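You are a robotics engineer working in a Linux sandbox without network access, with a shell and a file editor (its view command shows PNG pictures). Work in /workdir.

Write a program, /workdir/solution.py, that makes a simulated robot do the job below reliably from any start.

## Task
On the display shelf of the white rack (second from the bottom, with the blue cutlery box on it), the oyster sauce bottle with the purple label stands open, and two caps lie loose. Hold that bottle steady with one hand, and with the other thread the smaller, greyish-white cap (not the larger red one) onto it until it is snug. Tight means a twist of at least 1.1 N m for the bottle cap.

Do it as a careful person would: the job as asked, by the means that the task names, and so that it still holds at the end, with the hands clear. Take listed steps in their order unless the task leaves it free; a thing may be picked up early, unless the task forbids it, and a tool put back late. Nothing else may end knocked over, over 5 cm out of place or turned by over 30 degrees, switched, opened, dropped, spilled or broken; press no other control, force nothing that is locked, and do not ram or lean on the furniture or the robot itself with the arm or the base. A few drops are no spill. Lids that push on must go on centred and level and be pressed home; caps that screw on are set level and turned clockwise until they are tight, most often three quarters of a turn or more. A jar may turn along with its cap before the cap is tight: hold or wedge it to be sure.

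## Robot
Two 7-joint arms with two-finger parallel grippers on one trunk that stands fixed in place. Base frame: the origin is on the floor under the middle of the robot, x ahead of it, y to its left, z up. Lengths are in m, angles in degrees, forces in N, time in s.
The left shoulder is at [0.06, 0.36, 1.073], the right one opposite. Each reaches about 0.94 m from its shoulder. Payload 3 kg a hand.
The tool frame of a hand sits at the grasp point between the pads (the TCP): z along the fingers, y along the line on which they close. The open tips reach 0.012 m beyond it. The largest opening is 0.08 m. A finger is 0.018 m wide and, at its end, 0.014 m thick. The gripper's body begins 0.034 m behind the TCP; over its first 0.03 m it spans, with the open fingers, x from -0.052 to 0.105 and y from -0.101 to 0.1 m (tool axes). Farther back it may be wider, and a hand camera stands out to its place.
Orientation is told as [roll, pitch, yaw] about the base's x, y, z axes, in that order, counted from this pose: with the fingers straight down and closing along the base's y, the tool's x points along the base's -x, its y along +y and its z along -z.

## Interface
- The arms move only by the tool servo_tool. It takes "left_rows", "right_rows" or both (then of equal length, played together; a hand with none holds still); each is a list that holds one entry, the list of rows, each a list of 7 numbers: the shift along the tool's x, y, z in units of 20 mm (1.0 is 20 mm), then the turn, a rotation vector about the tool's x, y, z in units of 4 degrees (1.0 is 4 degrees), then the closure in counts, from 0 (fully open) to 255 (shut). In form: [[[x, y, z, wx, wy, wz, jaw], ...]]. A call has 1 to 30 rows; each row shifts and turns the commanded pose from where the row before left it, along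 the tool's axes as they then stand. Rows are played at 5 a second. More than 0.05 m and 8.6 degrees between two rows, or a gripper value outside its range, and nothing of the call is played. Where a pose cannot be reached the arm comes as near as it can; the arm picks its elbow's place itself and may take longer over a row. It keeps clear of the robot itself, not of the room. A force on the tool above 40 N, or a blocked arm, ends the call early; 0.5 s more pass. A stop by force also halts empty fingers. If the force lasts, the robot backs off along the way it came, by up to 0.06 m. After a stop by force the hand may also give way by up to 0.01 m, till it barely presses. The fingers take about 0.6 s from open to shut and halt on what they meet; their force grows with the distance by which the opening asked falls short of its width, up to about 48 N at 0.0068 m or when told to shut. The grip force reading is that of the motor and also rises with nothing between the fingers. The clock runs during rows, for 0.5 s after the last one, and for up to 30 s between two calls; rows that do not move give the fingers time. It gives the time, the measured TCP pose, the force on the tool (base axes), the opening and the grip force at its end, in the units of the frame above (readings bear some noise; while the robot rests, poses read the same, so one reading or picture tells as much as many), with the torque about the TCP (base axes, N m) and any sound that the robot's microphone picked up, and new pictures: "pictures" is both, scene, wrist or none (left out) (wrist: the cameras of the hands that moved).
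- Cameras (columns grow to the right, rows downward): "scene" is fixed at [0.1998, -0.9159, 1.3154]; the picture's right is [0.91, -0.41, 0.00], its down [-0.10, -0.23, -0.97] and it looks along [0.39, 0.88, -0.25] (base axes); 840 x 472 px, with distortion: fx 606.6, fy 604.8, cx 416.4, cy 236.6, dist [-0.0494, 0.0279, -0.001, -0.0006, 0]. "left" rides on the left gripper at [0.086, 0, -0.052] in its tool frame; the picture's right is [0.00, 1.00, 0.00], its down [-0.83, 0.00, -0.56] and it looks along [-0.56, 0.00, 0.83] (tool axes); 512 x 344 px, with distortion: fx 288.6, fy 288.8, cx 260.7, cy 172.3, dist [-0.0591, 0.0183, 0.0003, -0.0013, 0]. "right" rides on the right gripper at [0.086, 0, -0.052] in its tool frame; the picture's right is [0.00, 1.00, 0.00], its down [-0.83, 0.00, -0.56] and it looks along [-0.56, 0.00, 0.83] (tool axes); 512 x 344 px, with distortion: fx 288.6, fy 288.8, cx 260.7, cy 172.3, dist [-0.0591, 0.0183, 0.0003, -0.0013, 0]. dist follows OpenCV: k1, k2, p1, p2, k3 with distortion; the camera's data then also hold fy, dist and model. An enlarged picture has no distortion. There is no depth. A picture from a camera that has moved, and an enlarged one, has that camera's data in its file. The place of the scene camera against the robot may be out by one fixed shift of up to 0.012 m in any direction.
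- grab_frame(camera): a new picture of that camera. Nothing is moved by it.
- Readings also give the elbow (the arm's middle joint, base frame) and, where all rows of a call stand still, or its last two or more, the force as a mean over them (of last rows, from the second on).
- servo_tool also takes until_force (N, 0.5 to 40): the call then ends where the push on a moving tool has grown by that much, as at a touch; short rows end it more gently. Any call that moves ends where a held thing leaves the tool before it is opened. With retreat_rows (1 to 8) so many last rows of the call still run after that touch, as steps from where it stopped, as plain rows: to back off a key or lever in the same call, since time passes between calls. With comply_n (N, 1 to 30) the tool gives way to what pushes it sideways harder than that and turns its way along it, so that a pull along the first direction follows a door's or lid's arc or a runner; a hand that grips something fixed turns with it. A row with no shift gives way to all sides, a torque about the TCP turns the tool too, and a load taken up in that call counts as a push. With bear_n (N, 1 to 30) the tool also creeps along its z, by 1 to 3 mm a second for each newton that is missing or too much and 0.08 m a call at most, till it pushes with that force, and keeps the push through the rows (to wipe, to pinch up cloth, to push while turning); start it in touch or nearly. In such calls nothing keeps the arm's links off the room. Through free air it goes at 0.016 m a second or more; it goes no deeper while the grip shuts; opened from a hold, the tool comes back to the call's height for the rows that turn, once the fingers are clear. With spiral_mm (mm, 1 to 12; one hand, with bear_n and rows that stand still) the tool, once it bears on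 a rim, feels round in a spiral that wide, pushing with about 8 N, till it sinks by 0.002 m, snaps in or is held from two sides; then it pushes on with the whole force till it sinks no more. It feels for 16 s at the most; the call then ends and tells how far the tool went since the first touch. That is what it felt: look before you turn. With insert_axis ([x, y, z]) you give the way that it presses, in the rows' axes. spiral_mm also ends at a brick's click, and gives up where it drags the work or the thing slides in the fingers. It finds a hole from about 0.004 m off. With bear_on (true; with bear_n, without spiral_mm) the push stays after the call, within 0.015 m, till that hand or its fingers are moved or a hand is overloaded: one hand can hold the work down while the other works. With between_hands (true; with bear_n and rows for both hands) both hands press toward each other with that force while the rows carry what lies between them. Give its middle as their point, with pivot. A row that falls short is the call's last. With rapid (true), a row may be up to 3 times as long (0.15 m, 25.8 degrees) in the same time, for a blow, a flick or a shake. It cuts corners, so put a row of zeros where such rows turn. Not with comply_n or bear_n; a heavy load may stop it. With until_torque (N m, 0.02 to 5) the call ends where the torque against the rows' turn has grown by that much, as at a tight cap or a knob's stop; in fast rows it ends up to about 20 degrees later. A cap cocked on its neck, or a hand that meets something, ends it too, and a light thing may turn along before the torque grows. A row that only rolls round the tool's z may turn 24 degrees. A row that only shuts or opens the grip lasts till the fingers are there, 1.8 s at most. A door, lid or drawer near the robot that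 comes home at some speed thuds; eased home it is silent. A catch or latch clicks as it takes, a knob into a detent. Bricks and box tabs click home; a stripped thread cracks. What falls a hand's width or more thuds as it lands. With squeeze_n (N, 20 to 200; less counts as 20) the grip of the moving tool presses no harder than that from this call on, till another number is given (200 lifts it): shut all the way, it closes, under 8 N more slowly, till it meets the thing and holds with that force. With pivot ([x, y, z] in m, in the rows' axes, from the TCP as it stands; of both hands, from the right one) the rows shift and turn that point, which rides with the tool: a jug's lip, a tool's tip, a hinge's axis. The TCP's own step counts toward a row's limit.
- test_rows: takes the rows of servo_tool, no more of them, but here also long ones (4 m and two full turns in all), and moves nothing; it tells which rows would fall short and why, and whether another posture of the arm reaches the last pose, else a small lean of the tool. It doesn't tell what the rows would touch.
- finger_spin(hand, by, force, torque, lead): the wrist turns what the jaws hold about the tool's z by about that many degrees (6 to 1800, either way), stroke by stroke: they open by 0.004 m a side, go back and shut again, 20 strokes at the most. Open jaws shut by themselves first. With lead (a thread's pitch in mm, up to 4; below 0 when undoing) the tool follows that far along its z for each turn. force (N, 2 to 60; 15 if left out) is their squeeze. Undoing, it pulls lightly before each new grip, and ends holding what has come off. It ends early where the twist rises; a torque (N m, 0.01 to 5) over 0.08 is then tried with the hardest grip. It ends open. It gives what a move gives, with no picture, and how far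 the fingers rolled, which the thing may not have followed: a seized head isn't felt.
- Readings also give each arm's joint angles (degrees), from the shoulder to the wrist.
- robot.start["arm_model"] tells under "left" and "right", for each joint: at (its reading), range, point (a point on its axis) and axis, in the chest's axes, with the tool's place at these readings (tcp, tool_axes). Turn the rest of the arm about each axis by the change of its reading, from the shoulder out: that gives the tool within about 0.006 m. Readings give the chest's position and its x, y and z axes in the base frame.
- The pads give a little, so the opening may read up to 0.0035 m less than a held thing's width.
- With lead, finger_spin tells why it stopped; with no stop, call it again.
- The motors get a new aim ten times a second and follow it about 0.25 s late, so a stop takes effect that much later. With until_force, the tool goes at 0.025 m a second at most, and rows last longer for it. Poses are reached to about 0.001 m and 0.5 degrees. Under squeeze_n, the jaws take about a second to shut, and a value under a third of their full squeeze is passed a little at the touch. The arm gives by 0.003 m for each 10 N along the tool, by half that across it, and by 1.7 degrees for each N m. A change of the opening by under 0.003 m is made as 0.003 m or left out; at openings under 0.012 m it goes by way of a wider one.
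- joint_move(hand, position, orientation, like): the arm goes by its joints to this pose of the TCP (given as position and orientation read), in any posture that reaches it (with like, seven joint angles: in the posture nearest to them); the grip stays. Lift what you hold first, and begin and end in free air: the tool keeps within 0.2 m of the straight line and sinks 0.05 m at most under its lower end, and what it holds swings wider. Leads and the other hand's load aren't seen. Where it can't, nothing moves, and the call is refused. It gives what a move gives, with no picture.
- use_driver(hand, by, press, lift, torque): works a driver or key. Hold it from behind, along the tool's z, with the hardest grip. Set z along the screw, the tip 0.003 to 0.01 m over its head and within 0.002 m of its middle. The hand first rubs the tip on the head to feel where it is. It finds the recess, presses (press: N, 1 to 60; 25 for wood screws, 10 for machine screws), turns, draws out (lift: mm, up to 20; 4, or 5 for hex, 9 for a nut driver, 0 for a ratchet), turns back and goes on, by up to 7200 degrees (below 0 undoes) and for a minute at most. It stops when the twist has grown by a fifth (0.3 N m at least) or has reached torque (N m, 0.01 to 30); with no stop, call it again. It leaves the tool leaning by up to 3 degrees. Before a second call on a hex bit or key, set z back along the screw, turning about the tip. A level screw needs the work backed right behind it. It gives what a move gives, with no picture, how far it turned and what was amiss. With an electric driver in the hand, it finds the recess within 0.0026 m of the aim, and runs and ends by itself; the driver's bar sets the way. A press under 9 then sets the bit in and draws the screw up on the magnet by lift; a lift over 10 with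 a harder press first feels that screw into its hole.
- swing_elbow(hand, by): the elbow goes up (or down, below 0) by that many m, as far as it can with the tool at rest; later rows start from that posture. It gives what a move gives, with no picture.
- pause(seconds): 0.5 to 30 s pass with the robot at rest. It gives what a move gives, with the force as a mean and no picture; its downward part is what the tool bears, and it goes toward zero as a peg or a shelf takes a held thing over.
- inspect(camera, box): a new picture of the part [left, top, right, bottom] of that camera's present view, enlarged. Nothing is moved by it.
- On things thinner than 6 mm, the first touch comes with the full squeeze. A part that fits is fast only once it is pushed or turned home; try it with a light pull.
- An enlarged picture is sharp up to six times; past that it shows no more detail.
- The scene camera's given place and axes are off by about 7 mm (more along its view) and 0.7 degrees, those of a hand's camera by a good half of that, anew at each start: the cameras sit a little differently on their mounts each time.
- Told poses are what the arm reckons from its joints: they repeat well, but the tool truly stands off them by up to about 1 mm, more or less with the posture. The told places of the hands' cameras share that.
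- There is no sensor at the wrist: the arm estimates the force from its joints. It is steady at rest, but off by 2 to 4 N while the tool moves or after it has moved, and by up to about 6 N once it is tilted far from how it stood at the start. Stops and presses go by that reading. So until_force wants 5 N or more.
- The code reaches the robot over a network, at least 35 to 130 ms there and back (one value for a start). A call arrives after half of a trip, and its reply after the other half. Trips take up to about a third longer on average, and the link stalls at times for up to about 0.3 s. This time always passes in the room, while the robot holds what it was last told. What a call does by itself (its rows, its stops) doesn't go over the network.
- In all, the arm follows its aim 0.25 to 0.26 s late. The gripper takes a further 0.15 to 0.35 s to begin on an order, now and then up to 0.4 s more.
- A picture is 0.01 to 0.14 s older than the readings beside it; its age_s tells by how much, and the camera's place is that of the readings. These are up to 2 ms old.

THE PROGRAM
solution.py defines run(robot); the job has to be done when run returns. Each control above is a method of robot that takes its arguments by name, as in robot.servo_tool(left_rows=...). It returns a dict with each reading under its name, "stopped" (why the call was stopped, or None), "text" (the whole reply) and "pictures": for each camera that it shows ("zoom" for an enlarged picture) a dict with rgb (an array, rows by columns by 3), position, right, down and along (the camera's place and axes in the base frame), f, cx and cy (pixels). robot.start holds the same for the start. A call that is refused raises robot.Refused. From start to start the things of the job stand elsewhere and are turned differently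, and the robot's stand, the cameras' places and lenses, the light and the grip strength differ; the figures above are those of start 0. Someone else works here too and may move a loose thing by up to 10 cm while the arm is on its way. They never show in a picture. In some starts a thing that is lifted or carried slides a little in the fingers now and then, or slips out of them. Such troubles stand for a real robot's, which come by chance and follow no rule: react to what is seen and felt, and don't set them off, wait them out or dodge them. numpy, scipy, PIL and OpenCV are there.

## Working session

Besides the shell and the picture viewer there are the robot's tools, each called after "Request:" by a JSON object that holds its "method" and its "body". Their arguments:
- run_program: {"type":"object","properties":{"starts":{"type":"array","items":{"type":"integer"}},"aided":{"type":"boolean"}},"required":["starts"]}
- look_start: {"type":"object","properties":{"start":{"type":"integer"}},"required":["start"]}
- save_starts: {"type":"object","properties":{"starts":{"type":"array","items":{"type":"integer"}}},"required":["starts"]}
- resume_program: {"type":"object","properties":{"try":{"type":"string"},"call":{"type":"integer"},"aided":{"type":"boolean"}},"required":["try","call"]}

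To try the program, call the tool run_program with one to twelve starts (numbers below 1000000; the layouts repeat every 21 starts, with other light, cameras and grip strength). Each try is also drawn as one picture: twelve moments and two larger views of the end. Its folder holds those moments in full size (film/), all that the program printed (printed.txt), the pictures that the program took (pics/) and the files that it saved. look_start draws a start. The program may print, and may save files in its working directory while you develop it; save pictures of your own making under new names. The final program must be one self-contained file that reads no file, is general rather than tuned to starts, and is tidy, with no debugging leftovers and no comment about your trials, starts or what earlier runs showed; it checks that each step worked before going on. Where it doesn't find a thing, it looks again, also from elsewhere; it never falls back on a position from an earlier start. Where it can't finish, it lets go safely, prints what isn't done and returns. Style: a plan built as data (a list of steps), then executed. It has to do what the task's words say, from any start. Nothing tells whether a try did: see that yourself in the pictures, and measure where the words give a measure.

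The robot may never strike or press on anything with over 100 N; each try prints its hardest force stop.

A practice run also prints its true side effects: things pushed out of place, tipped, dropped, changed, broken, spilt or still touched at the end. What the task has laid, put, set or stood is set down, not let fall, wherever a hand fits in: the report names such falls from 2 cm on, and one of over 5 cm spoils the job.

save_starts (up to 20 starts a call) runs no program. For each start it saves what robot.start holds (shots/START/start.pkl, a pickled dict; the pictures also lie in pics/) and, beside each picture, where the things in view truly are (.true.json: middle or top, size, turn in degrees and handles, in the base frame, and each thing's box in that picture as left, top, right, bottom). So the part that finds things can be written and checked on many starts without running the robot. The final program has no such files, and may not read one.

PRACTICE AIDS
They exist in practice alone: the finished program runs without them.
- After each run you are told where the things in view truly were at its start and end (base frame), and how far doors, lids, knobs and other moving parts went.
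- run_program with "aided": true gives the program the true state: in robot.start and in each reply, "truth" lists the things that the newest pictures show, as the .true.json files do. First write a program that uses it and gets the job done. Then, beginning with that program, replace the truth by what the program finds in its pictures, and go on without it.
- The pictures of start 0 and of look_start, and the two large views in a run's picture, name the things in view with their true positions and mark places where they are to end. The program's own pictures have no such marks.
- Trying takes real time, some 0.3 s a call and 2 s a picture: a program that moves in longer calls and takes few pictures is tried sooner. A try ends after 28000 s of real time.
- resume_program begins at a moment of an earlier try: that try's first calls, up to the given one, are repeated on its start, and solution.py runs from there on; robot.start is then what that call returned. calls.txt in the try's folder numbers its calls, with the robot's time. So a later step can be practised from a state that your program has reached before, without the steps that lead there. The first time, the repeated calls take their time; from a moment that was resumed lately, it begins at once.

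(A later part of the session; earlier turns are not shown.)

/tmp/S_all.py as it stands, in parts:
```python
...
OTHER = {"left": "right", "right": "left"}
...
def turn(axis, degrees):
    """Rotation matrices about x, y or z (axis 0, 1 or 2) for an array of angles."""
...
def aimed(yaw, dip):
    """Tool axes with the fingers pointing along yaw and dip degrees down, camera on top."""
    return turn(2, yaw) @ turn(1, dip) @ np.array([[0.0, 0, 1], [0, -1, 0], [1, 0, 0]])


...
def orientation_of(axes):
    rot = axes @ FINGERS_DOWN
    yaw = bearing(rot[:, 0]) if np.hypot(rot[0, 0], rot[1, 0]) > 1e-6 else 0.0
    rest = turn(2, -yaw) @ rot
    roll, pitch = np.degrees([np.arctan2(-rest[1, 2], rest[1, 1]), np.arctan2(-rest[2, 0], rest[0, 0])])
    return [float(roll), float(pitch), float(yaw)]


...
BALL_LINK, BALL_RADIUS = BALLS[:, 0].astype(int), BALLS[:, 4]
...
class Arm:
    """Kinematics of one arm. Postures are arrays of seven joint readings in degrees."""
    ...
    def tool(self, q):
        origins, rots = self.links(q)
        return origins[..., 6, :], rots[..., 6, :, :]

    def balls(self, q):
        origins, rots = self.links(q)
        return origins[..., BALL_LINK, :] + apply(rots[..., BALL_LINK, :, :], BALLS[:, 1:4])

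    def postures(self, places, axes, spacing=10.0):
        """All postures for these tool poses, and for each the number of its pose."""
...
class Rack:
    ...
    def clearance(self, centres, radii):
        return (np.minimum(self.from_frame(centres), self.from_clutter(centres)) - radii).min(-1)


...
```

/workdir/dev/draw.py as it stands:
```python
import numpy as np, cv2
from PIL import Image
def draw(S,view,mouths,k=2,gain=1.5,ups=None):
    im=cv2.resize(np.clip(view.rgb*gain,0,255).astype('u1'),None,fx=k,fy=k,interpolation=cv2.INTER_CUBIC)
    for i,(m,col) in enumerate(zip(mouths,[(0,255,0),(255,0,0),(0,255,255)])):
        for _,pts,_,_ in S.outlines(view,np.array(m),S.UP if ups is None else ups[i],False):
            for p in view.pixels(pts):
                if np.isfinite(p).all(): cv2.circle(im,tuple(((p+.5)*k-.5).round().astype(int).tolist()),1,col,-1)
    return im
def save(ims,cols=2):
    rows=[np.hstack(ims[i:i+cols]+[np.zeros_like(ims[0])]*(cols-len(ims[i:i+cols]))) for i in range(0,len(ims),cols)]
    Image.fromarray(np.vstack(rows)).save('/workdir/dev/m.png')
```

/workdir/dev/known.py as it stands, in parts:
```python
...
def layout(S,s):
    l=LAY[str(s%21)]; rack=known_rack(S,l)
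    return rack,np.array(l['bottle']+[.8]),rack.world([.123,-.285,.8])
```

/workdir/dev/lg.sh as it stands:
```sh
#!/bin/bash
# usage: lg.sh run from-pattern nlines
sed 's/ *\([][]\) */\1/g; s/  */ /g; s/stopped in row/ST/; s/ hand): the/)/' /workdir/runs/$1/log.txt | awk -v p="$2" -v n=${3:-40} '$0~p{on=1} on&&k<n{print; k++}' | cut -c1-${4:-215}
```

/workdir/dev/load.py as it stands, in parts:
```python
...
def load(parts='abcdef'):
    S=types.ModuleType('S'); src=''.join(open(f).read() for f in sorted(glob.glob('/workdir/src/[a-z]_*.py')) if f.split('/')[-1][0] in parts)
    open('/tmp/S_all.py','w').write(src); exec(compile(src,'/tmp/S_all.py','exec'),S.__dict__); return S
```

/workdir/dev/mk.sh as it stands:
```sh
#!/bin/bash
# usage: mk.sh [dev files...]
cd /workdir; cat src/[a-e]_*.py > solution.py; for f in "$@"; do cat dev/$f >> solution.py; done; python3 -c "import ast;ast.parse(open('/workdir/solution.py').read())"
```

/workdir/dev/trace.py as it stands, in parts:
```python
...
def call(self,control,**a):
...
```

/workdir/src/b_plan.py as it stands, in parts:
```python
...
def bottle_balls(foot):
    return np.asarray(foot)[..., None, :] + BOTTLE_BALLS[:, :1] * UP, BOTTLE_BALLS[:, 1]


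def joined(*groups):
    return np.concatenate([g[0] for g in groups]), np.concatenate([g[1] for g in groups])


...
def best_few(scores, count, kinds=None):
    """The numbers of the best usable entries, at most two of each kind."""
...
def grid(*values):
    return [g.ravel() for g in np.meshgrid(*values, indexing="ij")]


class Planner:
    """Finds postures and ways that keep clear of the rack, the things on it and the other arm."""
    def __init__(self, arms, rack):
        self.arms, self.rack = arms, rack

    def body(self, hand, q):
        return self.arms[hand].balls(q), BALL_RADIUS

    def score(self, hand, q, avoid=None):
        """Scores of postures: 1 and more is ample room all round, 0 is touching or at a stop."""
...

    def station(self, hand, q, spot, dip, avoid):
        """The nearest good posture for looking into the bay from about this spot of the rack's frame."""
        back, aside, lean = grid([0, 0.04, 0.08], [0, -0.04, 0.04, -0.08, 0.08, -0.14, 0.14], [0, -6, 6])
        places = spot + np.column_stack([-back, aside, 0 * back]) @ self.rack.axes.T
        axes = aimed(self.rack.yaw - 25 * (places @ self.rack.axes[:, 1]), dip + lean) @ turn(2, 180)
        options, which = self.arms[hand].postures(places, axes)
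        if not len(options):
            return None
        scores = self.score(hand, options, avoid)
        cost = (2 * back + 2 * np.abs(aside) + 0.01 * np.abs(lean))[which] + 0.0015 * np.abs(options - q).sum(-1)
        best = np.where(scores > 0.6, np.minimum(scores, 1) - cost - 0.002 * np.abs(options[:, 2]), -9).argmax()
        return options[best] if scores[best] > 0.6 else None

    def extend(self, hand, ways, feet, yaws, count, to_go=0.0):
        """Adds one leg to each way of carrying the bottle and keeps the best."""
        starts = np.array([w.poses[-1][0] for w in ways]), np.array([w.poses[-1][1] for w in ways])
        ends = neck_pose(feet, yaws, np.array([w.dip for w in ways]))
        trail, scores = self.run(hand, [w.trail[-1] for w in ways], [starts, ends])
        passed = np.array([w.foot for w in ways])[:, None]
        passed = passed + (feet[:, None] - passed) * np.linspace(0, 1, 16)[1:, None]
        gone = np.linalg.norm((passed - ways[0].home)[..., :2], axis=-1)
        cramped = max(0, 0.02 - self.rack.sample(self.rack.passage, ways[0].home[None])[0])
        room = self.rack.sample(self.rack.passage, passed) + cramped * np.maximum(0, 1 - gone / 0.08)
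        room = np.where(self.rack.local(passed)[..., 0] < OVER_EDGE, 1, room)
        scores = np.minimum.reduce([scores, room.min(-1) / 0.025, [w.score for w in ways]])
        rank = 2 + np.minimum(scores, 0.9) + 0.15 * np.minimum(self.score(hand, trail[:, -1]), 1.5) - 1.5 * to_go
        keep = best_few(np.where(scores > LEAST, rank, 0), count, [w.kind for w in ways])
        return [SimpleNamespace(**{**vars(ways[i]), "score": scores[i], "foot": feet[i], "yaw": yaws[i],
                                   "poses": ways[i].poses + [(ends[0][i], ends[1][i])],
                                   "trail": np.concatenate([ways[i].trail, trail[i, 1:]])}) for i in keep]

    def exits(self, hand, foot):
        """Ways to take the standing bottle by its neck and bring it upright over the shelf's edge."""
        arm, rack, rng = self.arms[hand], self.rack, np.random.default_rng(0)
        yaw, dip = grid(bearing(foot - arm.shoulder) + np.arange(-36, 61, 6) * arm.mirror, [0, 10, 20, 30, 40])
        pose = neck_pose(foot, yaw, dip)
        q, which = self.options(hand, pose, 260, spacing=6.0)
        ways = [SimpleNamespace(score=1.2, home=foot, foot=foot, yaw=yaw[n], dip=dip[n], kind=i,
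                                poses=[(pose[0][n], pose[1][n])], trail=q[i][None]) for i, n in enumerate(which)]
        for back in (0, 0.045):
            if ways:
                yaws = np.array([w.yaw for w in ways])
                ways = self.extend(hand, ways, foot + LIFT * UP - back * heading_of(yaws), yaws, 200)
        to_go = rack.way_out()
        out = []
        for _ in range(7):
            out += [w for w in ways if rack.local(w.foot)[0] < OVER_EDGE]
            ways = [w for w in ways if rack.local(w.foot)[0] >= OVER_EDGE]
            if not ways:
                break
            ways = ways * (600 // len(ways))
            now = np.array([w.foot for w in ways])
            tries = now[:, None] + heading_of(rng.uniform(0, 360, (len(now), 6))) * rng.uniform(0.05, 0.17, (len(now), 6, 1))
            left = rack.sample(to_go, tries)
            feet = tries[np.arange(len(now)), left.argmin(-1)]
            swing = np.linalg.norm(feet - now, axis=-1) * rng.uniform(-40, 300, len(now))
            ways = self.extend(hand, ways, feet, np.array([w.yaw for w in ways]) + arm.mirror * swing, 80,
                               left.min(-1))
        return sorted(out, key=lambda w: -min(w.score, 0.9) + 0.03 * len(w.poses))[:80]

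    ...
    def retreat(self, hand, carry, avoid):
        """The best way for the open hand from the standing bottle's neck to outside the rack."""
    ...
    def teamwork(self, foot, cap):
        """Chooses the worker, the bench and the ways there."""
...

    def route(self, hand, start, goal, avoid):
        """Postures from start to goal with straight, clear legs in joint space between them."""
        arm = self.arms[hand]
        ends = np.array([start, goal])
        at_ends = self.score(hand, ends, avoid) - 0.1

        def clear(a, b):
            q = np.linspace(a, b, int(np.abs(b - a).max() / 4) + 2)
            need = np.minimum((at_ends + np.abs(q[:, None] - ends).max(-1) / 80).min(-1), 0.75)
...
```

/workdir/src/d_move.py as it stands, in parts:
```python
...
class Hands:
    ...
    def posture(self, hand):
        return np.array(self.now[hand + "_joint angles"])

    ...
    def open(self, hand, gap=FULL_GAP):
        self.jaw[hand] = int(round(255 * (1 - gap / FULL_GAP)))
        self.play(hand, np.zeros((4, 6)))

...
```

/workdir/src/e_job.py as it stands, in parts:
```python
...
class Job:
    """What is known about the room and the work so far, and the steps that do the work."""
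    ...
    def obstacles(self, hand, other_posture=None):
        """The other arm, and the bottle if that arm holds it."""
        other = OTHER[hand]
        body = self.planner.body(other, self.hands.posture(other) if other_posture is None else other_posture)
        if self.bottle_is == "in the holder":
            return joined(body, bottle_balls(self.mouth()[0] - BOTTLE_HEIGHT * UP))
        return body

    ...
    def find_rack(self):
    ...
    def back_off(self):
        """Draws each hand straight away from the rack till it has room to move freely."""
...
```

```bash
cd /workdir; dev/lg.sh 020_start44 "==" 75 200; grep -n -i "refus" -B2 -A2 runs/020_start44/calls.txt | cut -c1-400 | head -30
```

```text
== find the rack
 cpu 1.5
== draw the hands back from the rack
 1 t3 servo r[0.2896 -0.4563 1.1126]gap 0.0800/0.0800 g0 F[1.9 -0.2 1.7]Tz 0.08/0.01 q7 -21 sc 0.97 b ([0.456, -0.51, 0.89], -31.0, 0) c None 
 cpu 0.0
== find the bottle and the cap
 2 t4 joint l[0.6328 -0.0725 1.0071]gap 0.0800/0.0800 g0 F[0.7 1.5 0.]Tz 0.09/0.13 q7 6 sc 3.00 qdev 1 b ([0.456, -0.51, 0.89], -31.0, 0) c None 
 3 t6 joint l[0.685 -0.0878 0.9303]gap 0.0800/0.0800 g0 F[1.3 0.4 -0.6]Tz -0.15/0.07 q7 -23 sc 2.27 qdev 2 b ([0.456, -0.51, 0.89], -31.0, 0) c None 
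 4 t6 grab_ l[0.685 -0.0878 0.9303]gap 0.0800/0.0800 g0 F[1.3 0.4 -0.6]Tz -0.15/0.07 q7 -23 sc 2.27 b ([0.456, -0.51, 0.89], -31.0, 0) c None 
 5 t8 joint r[0.313 -0.4524 1.1546]gap 0.0800/0.0800 g0 F[0.5 -0.4 -0.3]Tz 0.01/-0.26 q7 7 sc 1.29 qdev 0 b ([0.456, -0.51, 0.89], -31.0, 0) c None 
 6 t9 joint r[0.3328 -0.443 1.2003]gap 0.0800/0.0800 g0 F[0. -0.7 0.]Tz 0.03/-0.24 q7 34 sc 1.56 qdev 1 b ([0.456, -0.51, 0.89], -31.0, 0) c None 
 7 t9 grab_ r[0.3328 -0.443 1.2003]gap 0.0800/0.0800 g0 F[0. -0.7 0.]Tz 0.03/-0.24 q7 34 sc 1.56 b ([0.456, -0.51, 0.89], -31.0, 0) c None 
 8 t11 joint r[0.49 -0.256 1.0764]gap 0.0800/0.0800 g0 F[0.3 -0.7 -0.2]Tz 0.01/-0.14 q7 -2 sc 1.00 qdev 0 b ([0.456, -0.51, 0.89], -31.0, 0) c ([0.601, -0.488, 0.807], -135.0, 0) 
 9 t12 joint r[0.4437 -0.2202 0.9508]gap 0.0800/0.0800 g0 F[1.6 -1.3 -1.]Tz 0.16/-0.14 q7 -24 sc 0.83 qdev 3 b ([0.456, -0.51, 0.89], -31.0, 0) c ([0.601, -0.488, 0.807], -135.0, 0) 
 10 t14 joint r[0.392 -0.1756 0.8886]gap 0.0800/0.0800 g0 F[0.3 -0.4 0.5]Tz -0.04/-0.10 q7 -48 sc 1.06 qdev 4 b ([0.456, -0.51, 0.89], -31.0, 0) c ([0.601, -0.488, 0.807], -135.0, 0) 
 11 t15 joint r[0.456 -0.275 0.8897]gap 0.0800/0.0800 g0 F[0.4 0.3 -0.9]Tz 0.05/-0.09 q7 -51 sc 1.19 qdev 0 b ([0.456, -0.51, 0.89], -31.0, 0) c ([0.601, -0.488, 0.807], -135.0, 0) 
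 12 t17 joint r[0.4033 -0.372 0.9299]gap 0.0800/0.0800 g0 F[0.5 0.4 0.7]Tz 0.00/0.00 q7 -50 sc 0.90 qdev 5 b ([0.456, -0.51, 0.89], -31.0, 0) c ([0.601, -0.488, 0.807], -135.0, 0) 
 13 t17 grab_ r[0.4033 -0.372 0.9299]gap 0.0800/0.0800 g0 F[0.5 0.4 0.7]Tz 0.00/0.00 q7 -50 sc 0.90 b ([0.456, -0.51, 0.89], -31.0, 0) c ([0.601, -0.488, 0.807], -135.0, 0) 
 14 t20 joint r[0.4491 -0.1791 0.8753]gap 0.0800/0.0800 g0 F[-0.3 -1.2 0.2]Tz 0.09/-0.11 q7 -68 sc 1.54 qdev 2 b ([0.456, -0.51, 0.89], -31.0, 0) c ([0.601, -0.488, 0.807], -135.0, 0) 
 15 t22 joint r[0.3866 -0.0131 0.9758]gap 0.0800/0.0800 g0 F[-0.1 -1.4 -1.5]Tz -0.11/0.08 q7 -86 sc 1.79 qdev 5 b ([0.456, -0.51, 0.89], -31.0, 0) c ([0.601, -0.488, 0.807], -135.0, 0) 
 16 t23 joint r[0.279 -0.0141 1.1558]gap 0.0800/0.0800 g0 F[-2.5 2.6 -0.8]Tz -0.26/-0.05 q7 -103 sc 2.04 qdev 4 b ([0.456, -0.51, 0.89], -31.0, 0) c ([0.601, -0.488, 0.807], -135.0, 0) 
 17 t25 joint r[0.4414 -0.0084 1.409]gap 0.0800/0.0800 g0 F[-3.4 2. -1.3]Tz -0.51/-0.13 q7 -101 sc 1.31 qdev 1 b ([0.456, -0.51, 0.89], -31.0, 0) c ([0.601, -0.488, 0.807], -135.0, 0) 
 18 t27 joint r[0.2965 -0.0804 1.6847]gap 0.0800/0.0800 g0 F[-2.4 2.1 0.3]Tz -0.20/-0.03 q7 -100 sc 1.49 qdev 5 b ([0.456, -0.51, 0.89], -31.0, 0) c ([0.601, -0.488, 0.807], -135.0, 0) 
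 19 t28 joint r[0.3684 -0.0626 1.5847]gap 0.0800/0.0800 g0 F[-1.9 -0.4 -0.3]Tz -0.49/-0.07 q7 -77 sc 0.97 qdev 6 b ([0.456, -0.51, 0.89], -31.0, 0) c ([0.601, -0.488, 0.807], -135.0, 0) 
 20 t30 joint r[0.4501 -0.1151 1.4666]gap 0.0800/0.0800 g0 F[0.2 -1.1 -0.1]Tz 0.03/-0.14 q7 -67 sc -1.11 qdev 40 b ([0.456, -0.51, 0.89], -31.0, 0) c ([0.601, -0.488, 0.807], -135.0, 0) 
 21 t32 joint r[0.4085 -0.389 1.5357]gap 0.0800/0.0800 g0 F[-2.4 0.8 -1.6]Tz -0.23/-0.06 q7 -94 sc -0.97 qdev 54 b ([0.456, -0.51, 0.89], -31.0, 0) c None 
!! TROUBLE joint_move was refused: it found no way there; nothing moved
 cpu 1.4
== find the bottle and the cap
 22 t33 joint l[0.734 -0.0373 0.9299]gap 0.0800/0.0800 g0 F[0.9 1.9 -1.4]Tz -0.21/-0.32 q7 -35 sc 2.44 qdev 0 b ([0.456, -0.51, 0.89], -31.0, 0) c None 
 23 t33 grab_ l[0.734 -0.0373 0.9299]gap 0.0800/0.0800 g0 F[0.9 1.9 -1.4]Tz -0.21/-0.32 q7 -35 sc 2.44 b ([0.456, -0.51, 0.89], -31.0, 0) c None 
 24 t35 joint r[0.4289 -0.3561 1.4014]gap 0.0800/0.0800 g0 F[-0.7 -1.2 -0.5]Tz 0.07/-0.16 q7 -47 sc 0.26 qdev 3 b ([0.456, -0.51, 0.89], -31.0, 0) c None 
 25 t37 joint r[0.4096 -0.3559 1.2762]gap 0.0800/0.0800 g0 F[0. -0.6 0.7]Tz 0.11/-0.12 q7 -1 sc 1.24 qdev 1 b ([0.456, -0.51, 0.89], -31.0, 0) c None 
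 26 t39 joint r[0.3819 -0.393 1.2005]gap 0.0800/0.0800 g0 F[1.6 1.4 1.]Tz -0.09/-0.06 q7 45 sc 1.75 qdev 1 b ([0.456, -0.51, 0.89], -31.0, 0) c None 
 27 t39 grab_ r[0.3819 -0.393 1.2005]gap 0.0800/0.0800 g0 F[1.6 1.4 1.]Tz -0.09/-0.06 q7 45 sc 1.75 b ([0.456, -0.51, 0.89], -31.0, 0) c None 
 28 t40 joint r[0.4858 -0.2511 1.153]gap 0.0800/0.0800 g0 F[-0.5 -0.6 -0.3]Tz -0.03/-0.12 q7 13 sc 1.51 qdev 0 b ([0.456, -0.51, 0.89], -31.0, 0) c ([0.601, -0.488, 0.807], -135.0, 0) 
 29 t42 joint r[0.5526 -0.1635 1.091]gap 0.0800/0.0800 g0 F[0.6 -1.4 0.2]Tz 0.10/-0.15 q7 -17 sc 1.83 qdev 2 b ([0.456, -0.51, 0.89], -31.0, 0) c ([0.601, -0.488, 0.807], -135.0, 0) 
 30 t43 joint r[0.5255 -0.2014 0.9914]gap 0.0800/0.0800 g0 F[0.3 -1.1 0.2]Tz 0.06/-0.11 q7 -40 sc 1.49 qdev 0 b ([0.456, -0.51, 0.89], -31.0, 0) c ([0.601, -0.488, 0.807], -135.0, 0) 
 31 t45 joint r[0.4663 -0.2602 0.894]gap 0.0800/0.0800 g0 F[1.9 -1.7 -0.1]Tz 0.22/-0.11 q7 -61 sc 1.31 qdev 1 b ([0.456, -0.51, 0.89], -31.0, 0) c ([0.601, -0.488, 0.807], -135.0, 0) 
 32 t46 joint r[0.41 -0.3642 0.93]gap 0.0800/0.0800 g0 F[0.6 1.6 1.1]Tz 0.06/-0.24 q7 -59 sc 0.94 qdev 6 b ([0.456, -0.51, 0.89], -31.0, 0) c ([0.601, -0.488, 0.807], -135.0, 0) 
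 33 t46 grab_ r[0.41 -0.3642 0.93]gap 0.0800/0.0800 g0 F[0.6 1.6 1.1]Tz 0.06/-0.24 q7 -59 sc 0.94 b ([0.456, -0.51, 0.89], -31.0, 0) c ([0.601, -0.488, 0.807], -135.0, 0) 
 34 t49 joint r[0.481 -0.1368 0.9765]gap 0.0800/0.0800 g0 F[1.4 -1. -1.2]Tz 0.14/-0.12 q7 -52 sc 1.34 qdev 1 b ([0.456, -0.51, 0.89], -31.0, 0) c ([0.601, -0.488, 0.807], -135.0, 0) 
 35 t51 joint r[0.4479 0.0623 1.0205]gap 0.0800/0.0800 g0 F[-0.8 -2.5 -2.2]Tz -0.09/-0.02 q7 -47 sc 1.92 qdev 2 b ([0.456, -0.51, 0.89], -31.0, 0) c None 
 36 t53 joint r[0.5541 -0.2158 1.4929]gap 0.0800/0.0800 g0 F[-2.7 0.7 -1.9]Tz -0.38/-0.15 q7 -55 sc 1.61 qdev 2 b ([0.456, -0.51, 0.89], -31.0, 0) c None 
!! TROUBLE joint_move was refused: it found no way there; nothing moved
 cpu 1.3
== find the bottle and the cap
 37 t55 joint l[0.6353 -0.137 0.9299]gap 0.0800/0.0800 g0 F[2. 2.8 -1.7]Tz -0.26/-0.47 q7 -19 sc 1.92 qdev 4 b ([0.456, -0.51, 0.89], -31.0, 0) c ([0.601, -0.488, 0.807], -135.0, 0) 
 38 t55 grab_ l[0.6353 -0.137 0.9299]gap 0.0800/0.0800 g0 F[2. 2.8 -1.7]Tz -0.26/-0.47 q7 -19 sc 1.92 b ([0.456, -0.51, 0.89], -31.0, 0) c ([0.601, -0.488, 0.807], -135.0, 0) 
 39 t57 joint r[0.496 -0.2651 1.4727]gap 0.0800/0.0800 g0 F[-2. -0.5 -1.]Tz -0.17/-0.27 q7 -29 sc 1.21 qdev 2 b ([0.456, -0.51, 0.89], -31.0, 0) c ([0.601, -0.488, 0.807], -135.0, 0) 
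 40 t59 joint r[0.4159 -0.3495 1.3396]gap 0.0800/0.0800 g0 F[0.2 -0.1 -0.6]Tz 0.12/-0.24 q7 -3 sc 1.49 qdev 1 b ([0.456, -0.51, 0.89], -31.0, 0) c ([0.601, -0.488, 0.807], -135.0, 0) 
 41 t61 joint r[0.283 -0.4924 1.2006]gap 0.0800/0.0800 g0 F[0.5 -0.3 0.2]Tz 0.13/-0.18 q7 24 sc 1.37 qdev 1 b ([0.456, -0.51, 0.89], -31.0, 0) c None 
 42 t61 grab_ r[0.283 -0.4924 1.2006]gap 0.0800/0.0800 g0 F[0.5 -0.3 0.2]Tz 0.13/-0.18 q7 24 sc 1.37 b ([0.456, -0.51, 0.89], -31.0, 0) c None 
 43 t62 joint r[0.1636 -0.6133 1.1999]gap 0.0800/0.0800 g0 F[0.9 0.5 -0.4]Tz 0.02/-0.30 q7 -2 sc 0.83 qdev 9 b ([0.456, -0.51, 0.89], -31.0, 0) c None 
 44 t62 grab_ r[0.1636 -0.6133 1.1999]gap 0.0800/0.0800 g0 F[0.9 0.5 -0.4]Tz 0.02/-0.30 q7 -2 sc 0.83 b ([0.456, -0.51, 0.89], -31.0, 0) c None 
 45 t64 joint r[0.0432 -0.7339 1.1998]gap 0.0800/0.0800 g0 F[0.5 1.5 -0.3]Tz -0.11/-0.34 q7 -26 sc 1.58 qdev 1 b ([0.456, -0.51, 0.89], -31.0, 0) c ([0.601, -0.488, 0.807], -135.0, 0) 
 46 t64 grab_ r[0.0432 -0.7339 1.1998]gap 0.0800/0.0800 g0 F[0.5 1.5 -0.3]Tz -0.11/-0.34 q7 -26 sc 1.58 b ([0.456, -0.51, 0.89], -31.0, 0) c None 
 47 t65 joint r[0.0185 -0.7827 1.05]gap 0.0800/0.0800 g0 F[-0.2 0.6 0.2]Tz 0.04/-0.31 q7 -41 sc 1.59 qdev 0 b ([0.456, -0.51, 0.89], -31.0, 0) c None 
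 48 t67 joint r[0.0159 -0.7622 0.9303]gap 0.0800/0.0800 g0 F[0.1 0.3 -0.3]Tz 0.01/-0.24 q7 -56 sc 1.04 qdev 1 b ([0.456, -0.51, 0.89], -31.0, 0) c ([0.601, -0.488, 0.807], -135.0, 0) 
 49 t67 grab_ r[0.0159 -0.7622 0.9303]gap 0.0800/0.0800 g0 F[0.1 0.3 -0.3]Tz 0.01/-0.24 q7 -56 sc 1.04 b ([0.456, -0.51, 0.89], -31.0, 0) c ([0.601, -0.488, 0.807], -135.0, 0) 
 50 t69 joint l[0.5443 -0.2379 0.8801]gap 0.0800/0.0800 g0 F[0.7 1.3 -0.6]Tz -0.19/-0.04 q7 4 sc 2.15 qdev 1 b ([0.456, -0.51, 0.89], -31.0, 0) c ([0.601, -0.488, 0.807], -135.0, 0) 
 51 t70 joint l[0.4245 -0.3502 0.9296]gap 0.0800/0.0800 g0 F[1.5 0.4 -1.4]Tz -0.23/-0.03 q7 24 sc 1.01 qdev 2 b ([0.456, -0.51, 0.89], -31.0, 0) c ([0.601, -0.488, 0.807], -135.0, 0) 
 52 t70 grab_ l[0.4245 -0.3502 0.9296]gap 0.0800/0.0800 g0 F[1.5 0.4 -1.4]Tz -0.23/-0.03 q7 24 sc 1.01 b ([0.456, -0.51, 0.89], -31.0, 0) c ([0.601, -0.488, 0.807], -135.0, 0) 
 53 t72 joint l[0.3849 -0.3961 1.0322]gap 0.0800/0.0800 g0 F[1.2 0.9 0.6]Tz -0.05/-0.03 q7 25 sc 1.58 qdev 0 b ([0.456, -0.51, 0.89], -31.0, 0) c ([0.601, -0.488, 0.807], -135.0, 0) 
 54 t74 joint l[0.3678 -0.3503 1.1997]gap 0.0800/0.0800 g0 F[0.6 1.9 0.3]Tz -0.03/0.00 q7 25 sc 1.29 qdev 0 b ([0.456, -0.51, 0.89], -31.0, 0) c None 
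 55 t74 grab_ l[0.3678 -0.3503 1.1997]gap 0.0800/0.0800 g0 F[0.6 1.9 0.3]Tz -0.03/0.00 q7 25 sc 1.29 b ([0.456, -0.51, 0.89], -31.0, 0) c None 
 56 t75 joint l[0.5162 -0.2584 1.2001]gap 0.0800/0.0800 g0 F[-0.1 -0.3 0.1]Tz 0.04/0.05 q7 5 sc 1.54 qdev 0 b ([0.456, -0.51, 0.89], -31.0, 0) c None 
 57 t75 grab_ l[0.5162 -0.2584 1.2001]gap 0.0800/0.0800 g0 F[-0.1 -0.3 0.1]Tz 0.04/0.05 q7 5 sc 1.54 b ([0.456, -0.51, 0.89], -31.0, 0) c None 
 58 t77 joint l[0.6351 -0.1381 1.2002]gap 0.0800/0.0800 g0 F[1. 1.1 -1.]Tz -0.02/0.01 q7 -14 sc 1.66 qdev 2 b ([0.456, -0.51, 0.89], -31.0, 0) c None 
 59 t77 grab_ l[0.6351 -0.1381 1.2002]gap 0.0800/0.0800 g0 F[1. 1.1 -1.]Tz -0.02/0.01 q7 -14 sc 1.66 b ([0.456, -0.51, 0.89], -31.0, 0) c None 
 find_bottle[0.4556 -0.5105 0.8]
 find_cap[0.5957 -0.4857 0.8]
 rack -44.75[0.644 0.3575 0.]foot[0.4556 -0.5105 0.8]cap[0.5957 -0.4857 0.8]
 cpu 8.2
== bring the arms into place
```

```bash
cd /workdir; ls runs/020_start44; sed -n 15,24p runs/020_start44/calls.txt | cut -c1-420; echo; grep -h "joint" runs/020_start4*/log.txt | sed 's/.*sc \([-0-9.]*\) qdev \([0-9]*\).*/\2 \1/' | sort -n | awk '{print $1}' | uniq -c | tr '\n' ';'; echo;  grep -h "joint" runs/01[56]_start*/log.txt 2>/dev/null | wc -l
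```

```text
calls.txt
film
film.png
log.txt
pics
printed.txt
solution.py
survey3.pkl
15 21.5 s joint_move
16 23.1 s joint_move
17 24.8 s joint_move
18 26.6 s joint_move
19 28.4 s joint_move
20 29.9 s joint_move
21 31.9 s joint_move
22 33.0 s joint_move
23 33.1 s grab_frame
24 35.0 s joint_move

      2 !!;     40 0;     79 1;     58 2;     32 3;     16 4;      8 5;      4 6;      2 7;      1 8;      3 9;      2 10;      1 15;      2 16;      1 19;      1 21;      1 27;      1 39;      1 40;      2 54;
0
```

```bash
cd /workdir; for r in runs/020_start4*; do echo $r; awk '/^==/{s=$0} /qdev/{match($0,/qdev [0-9]+/); d=substr($0,RSTART+5,RLENGTH-5)+0; if(d>8) print s, "|", substr($0,1,150)}' $r/log.txt | sed 's/  */ /g'; done; python3 - <<'E'
import pickle,numpy as np
S=pickle.load(open('/workdir/shots/0/start.pkl','rb'))
print(S['arm_model']['right']['range'])
E
```

```text
runs/020_start42
== take the bottle back | 190 t289 joint l [0.4652 0.0637 1.0011] gap 0.0801/0.0513 g0 F [ 0.9 -0.3 0.4] Tz -0.12/0.72 q7 51 sc 2.32 qdev 15 b ([0.551, 0.001, 0.931], -43.0, 1
== take the bottle back | 191 t291 joint l [0.5091 0.0947 1.0104] gap 0.0801/0.0513 g0 F [ 3.6 -4.1 2.3] Tz 0.12/0.60 q7 23 sc 1.71 qdev 27 b ([0.551, 0.001, 0.931], -43.0, 1)
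runs/020_start43
== take the bottle back | 189 t281 joint r [0.0998 0.0981 1.0884] gap 0.0800/0.0512 g0 F [-2. -2.5 -2.6] Tz -0.35/0.13 q7 -192 sc 0.01 qdev 39 b ([0.401, 0.097, 0.93], 172.0, 
runs/020_start44
== find the bottle and the cap | 20 t30 joint r [ 0.4501 -0.1151 1.4666] gap 0.0800/0.0800 g0 F [ 0.2 -1.1 -0.1] Tz 0.03/-0.14 q7 -67 sc -1.11 qdev 40 b ([0.456, -0.51, 0.89], -31.0
== find the bottle and the cap | 21 t32 joint r [ 0.4085 -0.389 1.5357] gap 0.0800/0.0800 g0 F [-2.4 0.8 -1.6] Tz -0.23/-0.06 q7 -94 sc -0.97 qdev 54 b ([0.456, -0.51, 0.89], -31.
== find the bottle and the cap | 43 t62 joint r [ 0.1636 -0.6133 1.1999] gap 0.0800/0.0800 g0 F [ 0.9 0.5 -0.4] Tz 0.02/-0.30 q7 -2 sc 0.83 qdev 9 b ([0.456, -0.51, 0.89], -31.0, 0
runs/020_start45
== hold the bottle upright under the cap | 70 t122 joint r [ 0.4444 -0.2927 1.0329] gap 0.0375/0.0522 g18 F [ 0.6 1.9 -2.4] Tz -0.02/-0.05 q7 -40 sc 1.51 qdev 21 b ([0.5, 0.002, 0.929], 117.
== take the bottle back | 173 t268 joint r [ 0.5392 -0.0809 1.0755] gap 0.0800/0.0520 g0 F [-1.8 0. 0.4] Tz 0.00/-0.25 q7 -150 sc 1.64 qdev 16 b ([0.5, 0.003, 0.928], 113.0
== take the bottle back | 174 t271 joint r [ 0.5742 -0.1666 1.0777] gap 0.0800/0.0520 g0 F [ 0.7 -0.4 0.3] Tz 0.12/-0.31 q7 -114 sc 0.89 qdev 54 b ([0.5, 0.003, 0.928], 113.0
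runs/020_start46
== find the bottle and the cap | 9 t14 joint r [0.494 0.0144 1.0227] gap 0.0799/0.0799 g0 F [-1.7 2.4 2.2] Tz 0.01/0.15 q7 5 sc 1.60 qdev 9 b ([0.696, -0.163, 0.89], -74.0, 0) c 
== bring the arms into place | 37 t64 joint r [ 0.4941 -0.347 0.8734] gap 0.0799/0.0799 g0 F [-1.6 2.3 4.6] Tz -0.13/-0.01 q7 -131 sc 1.57 qdev 16 b ([0.696, -0.163, 0.89], -74
== pick up the cap | 60 t104 joint r [ 0.4656 -0.1172 0.9298] gap 0.0799/0.0519 g0 F [-1.2 1.4 -0.4] Tz 0.05/0.15 q7 -40 sc 1.97 qdev 10 b ([0.45, 0.098, 0.93], 9.0, 1)
== let go of the cap | 697 t844 joint r [ 0.4654 -0.1176 0.9295] gap 0.0372/0.0514 g18 F [-0.8 -0.1 -0.2] Tz 0.23/0.16 q7 -40 sc 1.97 qdev 19 b ([0.448, 0.105, 0.891], 12.0
runs/020_start47
== find the bottle and the cap | 5 t10 joint l [0.5378 0.4629 0.9296] gap 0.0800/0.0800 g0 F [ 0.7 -0.9 2.4] Tz -0.01/0.16 q7 -136 sc 2.07 qdev 9 b ([0.859, -0.056, 0.89], 44.0, 0)
== find the bottle and the cap | 10 t15 joint r [ 0.5402 -0.1179 0.93 ] gap 0.0800/0.0800 g0 F [-0.5 -0.2 -0.9] Tz 0.03/-0.17 q7 44 sc 1.50 qdev 10 b ([0.859, -0.056, 0.89], 44.0, 
[[-164.0, 164.0], [-99.0, 99.0], [-164.0, 164.0], [6.0, 174.0], [-164.0, 164.0], [-33.0, 179.0], [-209.0, 119.0]]
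```

```bash
cd /workdir; cat dev/tplan.py dev/load.py dev/rp.py; ls shots | tr '\n' ' '
```

```text
import time,sys,pickle,numpy as np
from load import load; from known import *
S=load('ab')
for s in (map(int,sys.argv[1:]) if len(sys.argv)>1 else range(21)):
    st=pickle.load(open(f'../shots/{s}/start.pkl','rb'))
    arms={h:S.Arm(h,st) for h in S.OTHER}; rack,foot,cap=layout(S,s); P=S.Planner(arms,rack)
    t=time.time(); T=P.teamwork(foot,cap); dt=time.time()-t
    if T is None: print(s,'NONE %.1fs'%dt,[(h,len(P.exits(h,foot)),len(P.any_cap_ways(h,cap))) for h in arms],flush=True); continue
    print(s,'%.1fs %s %.2f'%(dt,T.worker[0],T.score),T.bench.round(2),'carry %.2f yaw %.0f>%.0f dip %d legs %d'%(T.carry.score,S.bearing(T.carry.poses[0][1][:,2]),T.carry.yaw,T.carry.dip,len(T.carry.poses)),T.carry.trail[0].round().astype(int),'hold %.2f %.0f'%(T.hold.score,T.hold.yaw),'screw %.2f cap %.2f quarter %d'%(T.screw.score,T.cap.score,T.cap.quarter),flush=True)
import glob,types,sys
def load(parts='abcdef'):
    S=types.ModuleType('S'); src=''.join(open(f).read() for f in sorted(glob.glob('/workdir/src/[a-z]_*.py')) if f.split('/')[-1][0] in parts)
    open('/tmp/S_all.py','w').write(src); exec(compile(src,'/tmp/S_all.py','exec'),S.__dict__); return S
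import glob,pickle,re,os,numpy as np
from load import load
from ov import pic
from draw import *
np.set_printoptions(suppress=True,linewidth=200,precision=1)
def looks(S,run):
    """[(step, call no, hand, file, bottle truth, cap truth)]"""
    run=glob.glob('/workdir/runs/'+run)[0]
    d=pickle.load(open(sorted(glob.glob(run+'/survey*.pkl'))[0],'rb')) if glob.glob(run+'/survey*.pkl') else None
    files=[f for f in sorted(glob.glob(run+'/pics/*.png')) if not os.path.basename(f).startswith('000')]
    out=[]; k=0; step=''; n=0
    for l in open(run+'/log.txt'):
        if l.startswith('=='): step=l[3:].strip(); n+=1
        if ' grab_ ' in l:
            b=re.search(r' b (\(.*?\)|None) c (\(.*?\)|None)',l)
            out.append(dict(step=step,n=n,call=int(l.split()[0]),hand=files[k].split('_')[-1][:-4],file=files[k],b=eval(b[1]),c=eval(b[2]))); k+=1
    return d,out
def view(S,d,x): return S.View(pic(x['file']),d['shifts'][x['hand']])
0 1 10 11 12 13 14 15 16 17 18 19 2 20 3 4 5 6 7 8 9 
```

```bash
cd /workdir; python3 - <<'E'
import re
p='src/b_plan.py'; s=open(p).read()
old=s[s.index('    def route(self'):]
new='''    def route(self, hand, start, goal, avoid, winding=True):
        """Postures from start to goal with straight, clear legs in joint space between them, or None."""
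        arm = self.arms[hand]
        ends = np.array([start, goal])
        at_ends = self.score(hand, ends, avoid) - 0.1

        def clear(a, b):
            q = np.linspace(a, b, int(np.abs(b - a).max() / 4) + 2)
            need = np.minimum((at_ends + np.abs(q[:, None] - ends).max(-1) / 80).min(-1), 0.75)
            return (self.score(hand, q, avoid) >= need).all()

        if at_ends[1] < 0:
            return None
        if clear(start, goal):
            return [start, goal]
        vias = start + (goal - start) * self.rng.random((900, 7)) + self.rng.normal(0, np.linspace(5, 40, 900), (7, 900)).T
        vias = vias[self.score(hand, vias, avoid) > 0.9]
        lengths = np.linalg.norm(arm.balls(vias)[:, None] - arm.balls(ends), axis=-1).mean(-1).sum(-1)
        for via in vias[np.argsort(lengths)[:250]]:
            if clear(start, via) and clear(via, goal):
                return [start, via, goal]
        return self.winding_route(arm, start, goal, clear) if winding else None

    def winding_route(self, arm, start, goal, clear):
        """Grows trees of clear legs from both ends till they meet, then cuts the corners."""
        trees = [[(start, None)], [(goal, None)]]
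        for attempt in range(3000):
            mine, theirs = trees[attempt % 2], trees[1 - attempt % 2]
            aim = start + (goal - start) * self.rng.random(7) + self.rng.normal(0, 15 + attempt / 30, 7)
            aim = np.clip(aim, arm.low + 15, arm.high - 15)
            near = min(mine, key=lambda node: np.abs(node[0] - aim).sum())
            new = near[0] + (aim - near[0]) * min(1, 40 / np.abs(aim - near[0]).max())
            if not clear(near[0], new):
                continue
            mine.append((new, near))
            meet = min(theirs, key=lambda node: np.abs(node[0] - new).sum())
            if clear(new, meet[0]):
                halves = []
                for node in ((mine[-1], meet) if attempt % 2 == 0 else (meet, mine[-1])):
                    halves.append([])
                    while node:
                        halves[-1].append(node[0])
                        node = node[1]
                path, short = halves[0][::-1] + halves[1], [start]
                while len(path) > 1:
                    path = path[next(k for k in range(len(path) - 1, 0, -1) if k == 1 or clear(path[0], path[k])):]
                    short.append(path[0])
                return short
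        return None
'''
s=s.replace(old,new)
s=s.replace('''        self.arms, self.rack = arms, rack

    def body''','''        self.arms, self.rack = arms, rack
        self.rng = np.random.default_rng(0)

    def body''')
s=s.replace("arm, rack, rng = self.arms[hand], self.rack, np.random.default_rng(0)","arm, rack, rng = self.arms[hand], self.rack, self.rng")
old=s[s.index('    def station(self'):s.index('    def extend(self')]
new='''    def station(self, hand, q, spot, dip, avoid):
        """A short route from posture q to a good one for looking into the bay from about this spot, or None."""
        back, aside, lean = grid([0, 0.04, 0.08], [0, -0.04, 0.04, -0.08, 0.08, -0.14, 0.14], [0, -6, 6])
        places = spot + np.column_stack([-back, aside, 0 * back]) @ self.rack.axes.T
        axes = aimed(self.rack.yaw - 25 * (places @ self.rack.axes[:, 1]), dip + lean) @ turn(2, 180)
        options, which = self.arms[hand].postures(places, axes)
        if not len(options):
            return None
        scores = self.score(hand, options, avoid)
        cost = (2 * back + 2 * np.abs(aside) + 0.01 * np.abs(lean))[which] + 0.0015 * np.abs(options - q).sum(-1)
        merit = np.where(scores > 0.6, 3 + np.minimum(scores, 1) - cost - 0.002 * np.abs(options[:, 2]), 0)
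        routes = (self.route(hand, q, options[i], avoid, winding=False) for i in best_few(merit, 5, which))
        return next((route for route in routes if route), None)

'''
s=s.replace(old,new)
open(p,'w').write(s)
E
cat > dev/troute.py <<'E'
import time,sys,pickle,numpy as np
from load import load; from known import *
S=load('abcde')
def info(arm,path):
    if path is None: return 'NONE'
    q=np.concatenate([np.linspace(a,b,20) for a,b in zip(path,path[1:])]); p=arm.tool(q)[0]
    return '%d:%.2f/%.2f'%(len(path),np.linalg.norm(np.diff(p,axis=0),axis=-1).sum(),np.linalg.norm(p[0]-p[-1]))
for s in (map(int,sys.argv[1:]) if len(sys.argv)>1 else range(21)):
    st=pickle.load(open(f'../shots/{s}/start.pkl','rb'))
    arms={h:S.Arm(h,st) for h in S.OTHER}; rack,foot,cap=layout(S,s); P=S.Planner(arms,rack)
    q={h:np.array(st[h+'_joint angles']) for h in arms}; out=[]; t=time.time()
    for hand,across,(height,dip) in S.STATIONS:
        spot=rack.axes@[rack.origin@rack.axes[:,0]-.1,across,height]
        path=P.station(hand,q[hand],spot,dip,P.body(S.OTHER[hand],q[S.OTHER[hand]]))
        out.append(info(arms[hand],path))
        if path: q[hand]=path[-1]
    print(s,'tour',' '.join(out),'%.0fs'%(time.time()-t))
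    T=P.teamwork(foot,cap); W,H=T.worker,T.holder; out=[]; t=time.time()
    entry=P.retreat(W,T.carry,P.body(H,T.hold.away[-1]))
    out.append('H '+info(arms[H],P.route(H,q[H],T.hold.away[-1],P.body(W,q[W]))))
    out.append('W '+info(arms[W],P.route(W,q[W],entry.q,P.body(H,T.hold.away[-1]))))
    av=S.joined(P.body(H,T.hold.q),S.bottle_balls(T.bench))
    out.append('cap '+info(arms[W],P.route(W,T.carry.away[-1],T.cap.q,av)))
    out.append('hov '+info(arms[W],P.route(W,T.cap.q,T.screw.q,av)))
    e=T.screw.q.copy(); e[6]=-185 if W=='right' else 95
    out.append('neck '+info(arms[W],P.route(W,e,T.carry.away[-1],av)))
    print('    %s %.2f'%(W[0],T.score),' '.join(out),'%.0fs'%(time.time()-t),flush=True)
E
cd dev; (python3 troute.py 0 1 2 3 4 5 6 7 8 9 10 > /tmp/r1.txt 2>&1 &  python3 troute.py 11 12 13 14 15 16 17 18 19 20 > /tmp/r2.txt 2>&1; wait); cat /tmp/r1.txt /tmp/r2.txt
```

```text
0 tour 2:0.30/0.29 2:0.13/0.13 2:0.31/0.27 2:0.32/0.30 2:0.17/0.17 2:0.33/0.27 2:0.28/0.26 2:0.30/0.27 2:0.17/0.17 2:0.13/0.13 1s
    l 0.69 H 2:0.30/0.26 W 2:0.31/0.30 cap 2:0.27/0.12 hov 2:0.26/0.25 neck 3:0.28/0.13 0s
1 tour 3:0.48/0.32 2:0.07/0.07 2:0.43/0.27 2:0.32/0.30 2:0.17/0.17 3:0.37/0.27 2:0.17/0.16 3:0.40/0.32 2:0.17/0.17 2:0.17/0.17 1s
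    r 0.78 H 3:0.47/0.37 W 2:0.92/0.53 cap 3:0.33/0.16 hov 2:0.28/0.28 neck 3:0.62/0.13 0s
2 tour 2:0.43/0.41 2:0.04/0.04 3:0.67/0.29 NONE NONE NONE 2:0.16/0.16 3:0.38/0.27 2:0.03/0.03 2:0.17/0.17 2s
    r 0.55 H 2:0.48/0.39 W 3:1.26/0.22 cap 2:0.30/0.26 hov 2:0.42/0.37 neck 2:0.41/0.12 0s
3 tour 2:0.35/0.30 2:0.14/0.14 3:0.29/0.27 3:0.33/0.30 2:0.13/0.13 3:0.34/0.27 2:0.30/0.30 2:0.30/0.27 2:0.17/0.17 2:0.13/0.13 1s
    r 0.78 H 2:0.43/0.43 W 2:0.24/0.21 cap 2:0.31/0.15 hov 2:0.23/0.23 neck 3:0.22/0.13 0s
4 tour 3:0.59/0.42 2:0.25/0.24 2:0.39/0.27 2:0.39/0.30 2:0.17/0.17 3:0.40/0.27 2:0.32/0.30 2:0.45/0.27 2:0.17/0.17 2:0.17/0.17 1s
    r 0.78 H 3:0.41/0.38 W 2:0.64/0.28 cap 3:0.33/0.15 hov 3:0.28/0.27 neck 3:0.97/0.13 0s
5 tour 3:0.46/0.42 2:0.17/0.17 2:0.32/0.27 2:0.32/0.30 2:0.17/0.17 2:0.29/0.27 2:0.34/0.30 2:0.29/0.27 2:0.17/0.17 2:0.17/0.17 1s
    r 0.78 H 2:0.40/0.39 W 3:0.75/0.20 cap 3:0.24/0.20 hov 2:0.33/0.32 neck 3:0.82/0.13 0s
6 tour 3:1.22/0.37 2:0.09/0.09 2:0.30/0.27 3:0.37/0.34 2:0.17/0.17 3:0.48/0.28 NONE NONE 3:0.99/0.37 2:0.17/0.17 2s
    r 0.69 H 3:0.38/0.32 W 2:0.68/0.48 cap 2:0.42/0.12 hov 2:0.23/0.23 neck 3:0.85/0.13 0s
7 tour 3:0.28/0.26 2:0.22/0.22 3:0.30/0.27 3:0.32/0.30 2:0.13/0.13 3:0.32/0.27 2:0.30/0.30 2:0.30/0.27 2:0.17/0.17 2:0.13/0.13 1s
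    r 0.78 H 2:0.43/0.43 W 2:0.25/0.23 cap 2:0.27/0.17 hov 3:0.27/0.26 neck 3:0.31/0.13 0s
8 tour 3:0.41/0.31 2:0.11/0.11 2:0.39/0.27 2:0.39/0.30 2:0.17/0.17 3:0.40/0.27 2:0.32/0.30 2:0.45/0.27 2:0.17/0.17 2:0.17/0.17 1s
    l 0.77 H 2:0.28/0.23 W 3:0.60/0.55 cap 2:0.28/0.20 hov 2:0.34/0.33 neck 3:0.18/0.13 0s
9 tour 2:0.36/0.32 2:0.10/0.10 3:0.67/0.29 NONE NONE NONE 2:0.16/0.16 3:0.38/0.27 2:0.03/0.03 2:0.17/0.17 2s
    r 0.45 H 2:0.45/0.41 W 3:0.72/0.39 cap 3:0.24/0.13 hov 2:0.26/0.26 neck 3:0.45/0.13 0s
10 tour 3:0.98/0.36 2:0.06/0.06 3:0.40/0.27 2:0.34/0.32 2:0.17/0.17 3:0.41/0.27 3:0.53/0.34 2:0.29/0.27 2:0.17/0.17 2:0.17/0.17 1s
    l 0.66 H 2:0.72/0.26 W 3:0.65/0.55 cap 2:0.15/0.13 hov 2:0.29/0.25 neck 3:0.29/0.13 0s
11 tour 3:0.28/0.25 2:0.14/0.14 3:0.30/0.27 3:0.32/0.30 2:0.13/0.13 3:0.32/0.27 2:0.30/0.30 2:0.30/0.27 2:0.17/0.17 2:0.13/0.13 1s
    r 0.73 H 2:0.43/0.43 W 2:0.31/0.30 cap 2:0.32/0.09 hov 3:0.49/0.21 neck 3:0.61/0.13 0s
12 tour 3:0.72/0.33 2:0.12/0.12 3:0.31/0.28 3:0.44/0.28 2:0.17/0.17 3:0.47/0.27 3:0.70/0.22 3:0.33/0.30 2:0.17/0.17 2:0.17/0.17 1s
    r 0.78 H 3:0.58/0.37 W 3:1.06/0.53 cap 3:0.75/0.12 hov 2:0.26/0.25 neck 3:0.70/0.13 0s
13 tour 2:0.33/0.32 2:0.14/0.14 3:0.54/0.27 NONE NONE 3:0.47/0.42 2:0.31/0.30 2:0.29/0.28 2:0.18/0.17 2:0.18/0.17 2s
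    r 0.69 H 2:0.35/0.33 W 3:0.68/0.56 cap 5:1.24/0.25 hov 3:0.42/0.37 neck 5:1.39/0.13 1s
14 tour NONE 3:0.57/0.55 2:0.32/0.28 3:0.37/0.34 2:0.17/0.17 3:0.53/0.28 3:0.67/0.28 3:0.57/0.30 2:0.17/0.17 2:0.17/0.17 1s
    r 0.54 H 3:0.41/0.32 W 3:0.81/0.70 cap 3:0.33/0.11 hov 2:0.23/0.23 neck 3:0.65/0.13 0s
15 tour NONE 2:0.06/0.05 3:0.31/0.28 3:0.37/0.34 2:0.17/0.17 3:0.53/0.28 3:0.48/0.25 3:0.57/0.30 2:0.17/0.17 2:0.17/0.17 1s
    r 0.63 H 3:0.38/0.32 W 3:0.69/0.16 cap 5:0.93/0.25 hov 3:0.41/0.37 neck 5:1.10/0.13 1s
16 tour 3:0.55/0.40 2:0.16/0.16 2:0.43/0.27 2:0.32/0.30 2:0.17/0.17 3:0.37/0.27 2:0.17/0.16 3:0.45/0.32 2:0.17/0.17 2:0.17/0.17 1s
    r 0.78 H 3:0.45/0.44 W 2:0.85/0.43 cap 3:0.53/0.13 hov 2:0.25/0.25 neck 5:1.35/0.13 0s
17 tour 3:0.44/0.35 2:0.11/0.11 2:0.43/0.27 2:0.32/0.30 2:0.17/0.17 3:0.37/0.27 2:0.17/0.16 3:0.40/0.32 2:0.17/0.17 2:0.17/0.17 1s
    r 0.78 H 3:0.43/0.37 W 2:0.80/0.25 cap 2:0.60/0.17 hov 2:0.28/0.28 neck 3:0.71/0.13 0s
18 tour 3:0.49/0.28 2:0.14/0.14 3:0.44/0.28 3:0.60/0.28 2:0.17/0.17 3:0.50/0.27 2:0.43/0.34 2:0.29/0.27 2:0.17/0.17 2:0.17/0.17 1s
    r 0.52 H 3:0.71/0.37 W 3:0.72/0.53 cap 3:0.46/0.11 hov 3:0.32/0.23 neck 4:1.10/0.13 0s
19 tour 3:0.46/0.37 2:0.24/0.24 2:0.43/0.27 2:0.32/0.30 2:0.17/0.17 3:0.37/0.27 2:0.17/0.16 3:0.45/0.32 2:0.17/0.17 2:0.17/0.17 1s
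    r 0.70 H 3:0.45/0.44 W 2:0.98/0.43 cap 3:0.40/0.13 hov 2:0.25/0.25 neck 5:0.76/0.13 0s
20 tour 2:0.41/0.37 2:0.11/0.11 3:0.29/0.27 3:0.33/0.30 2:0.13/0.13 3:0.34/0.27 2:0.30/0.30 2:0.30/0.27 2:0.17/0.17 2:0.13/0.13 1s
    r 0.73 H 2:0.43/0.43 W 2:0.57/0.17 cap 2:0.10/0.10 hov 3:0.76/0.21 neck 3:0.74/0.13 0s
```

```bash
cd /workdir; cat > dev/exp8.py <<'E'
def run(robot):
    J=Job(robot); _J[0]=J; J.find_rack(); J.back_off(); H=J.hands; rng=np.random.default_rng(1); out=[]
    for h in ('right','left'):
        arm=J.arms[h]; n=0; home=H.posture(h)
        while n<70:
            q=H.posture(h); like=np.clip(q+rng.uniform(-50,50,7)+0.1*(home-q),arm.low+8,arm.high-8)
            line=np.linspace(q,like,14)[3:]
            if J.planner.score(h,line,J.obstacles(h)).min()<0.75 or J.rack.clearance(arm.balls(line)[...,4:,:],BALL_RADIUS[4:]).min()<0.07 and n>2: continue
            n+=1; p,a=arm.tool(like)
            try: H.call('joint_move',hand=h,position=p.tolist(),orientation=orientation_of(a),like=like.tolist()); ok=1
            except Trouble: ok=0
            out.append((h,q,like,H.posture(h),ok))
    pickle.dump(out,open('jm.pkl','wb'))
E
dev/mk.sh trace.py exp8.py; python3 - <<'E'
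import sys; sys.path.insert(0,'/workdir/dev')
import os; os.chdir('/workdir/dev')
from load import load; from known import *
S=load('ab')
for s in range(21):
    rack,foot,cap=layout(S,s); print(s,round(rack.yaw),(rack.origin@rack.axes).round(2)[0],end=' | ')
E
```

```text
0 0 0.75 | 1 0 0.55 | 2 -45 0.65 | 3 0 0.7 | 4 0 0.6 | 5 0 0.65 | 6 0 0.45 | 7 0 0.7 | 8 0 0.6 | 9 -45 0.65 | 10 0 0.5 | 11 0 0.7 | 12 0 0.5 | 13 -45 0.7 | 14 0 0.45 | 15 0 0.45 | 16 0 0.55 | 17 0 0.55 | 18 0 0.5 | 19 0 0.55 | 20 0 0.7 | 
```

Request:
{"method": "run_program", "body": {"starts": [0], "aided": true}}

```text
start 0: the simulator could not run this start; take another
```

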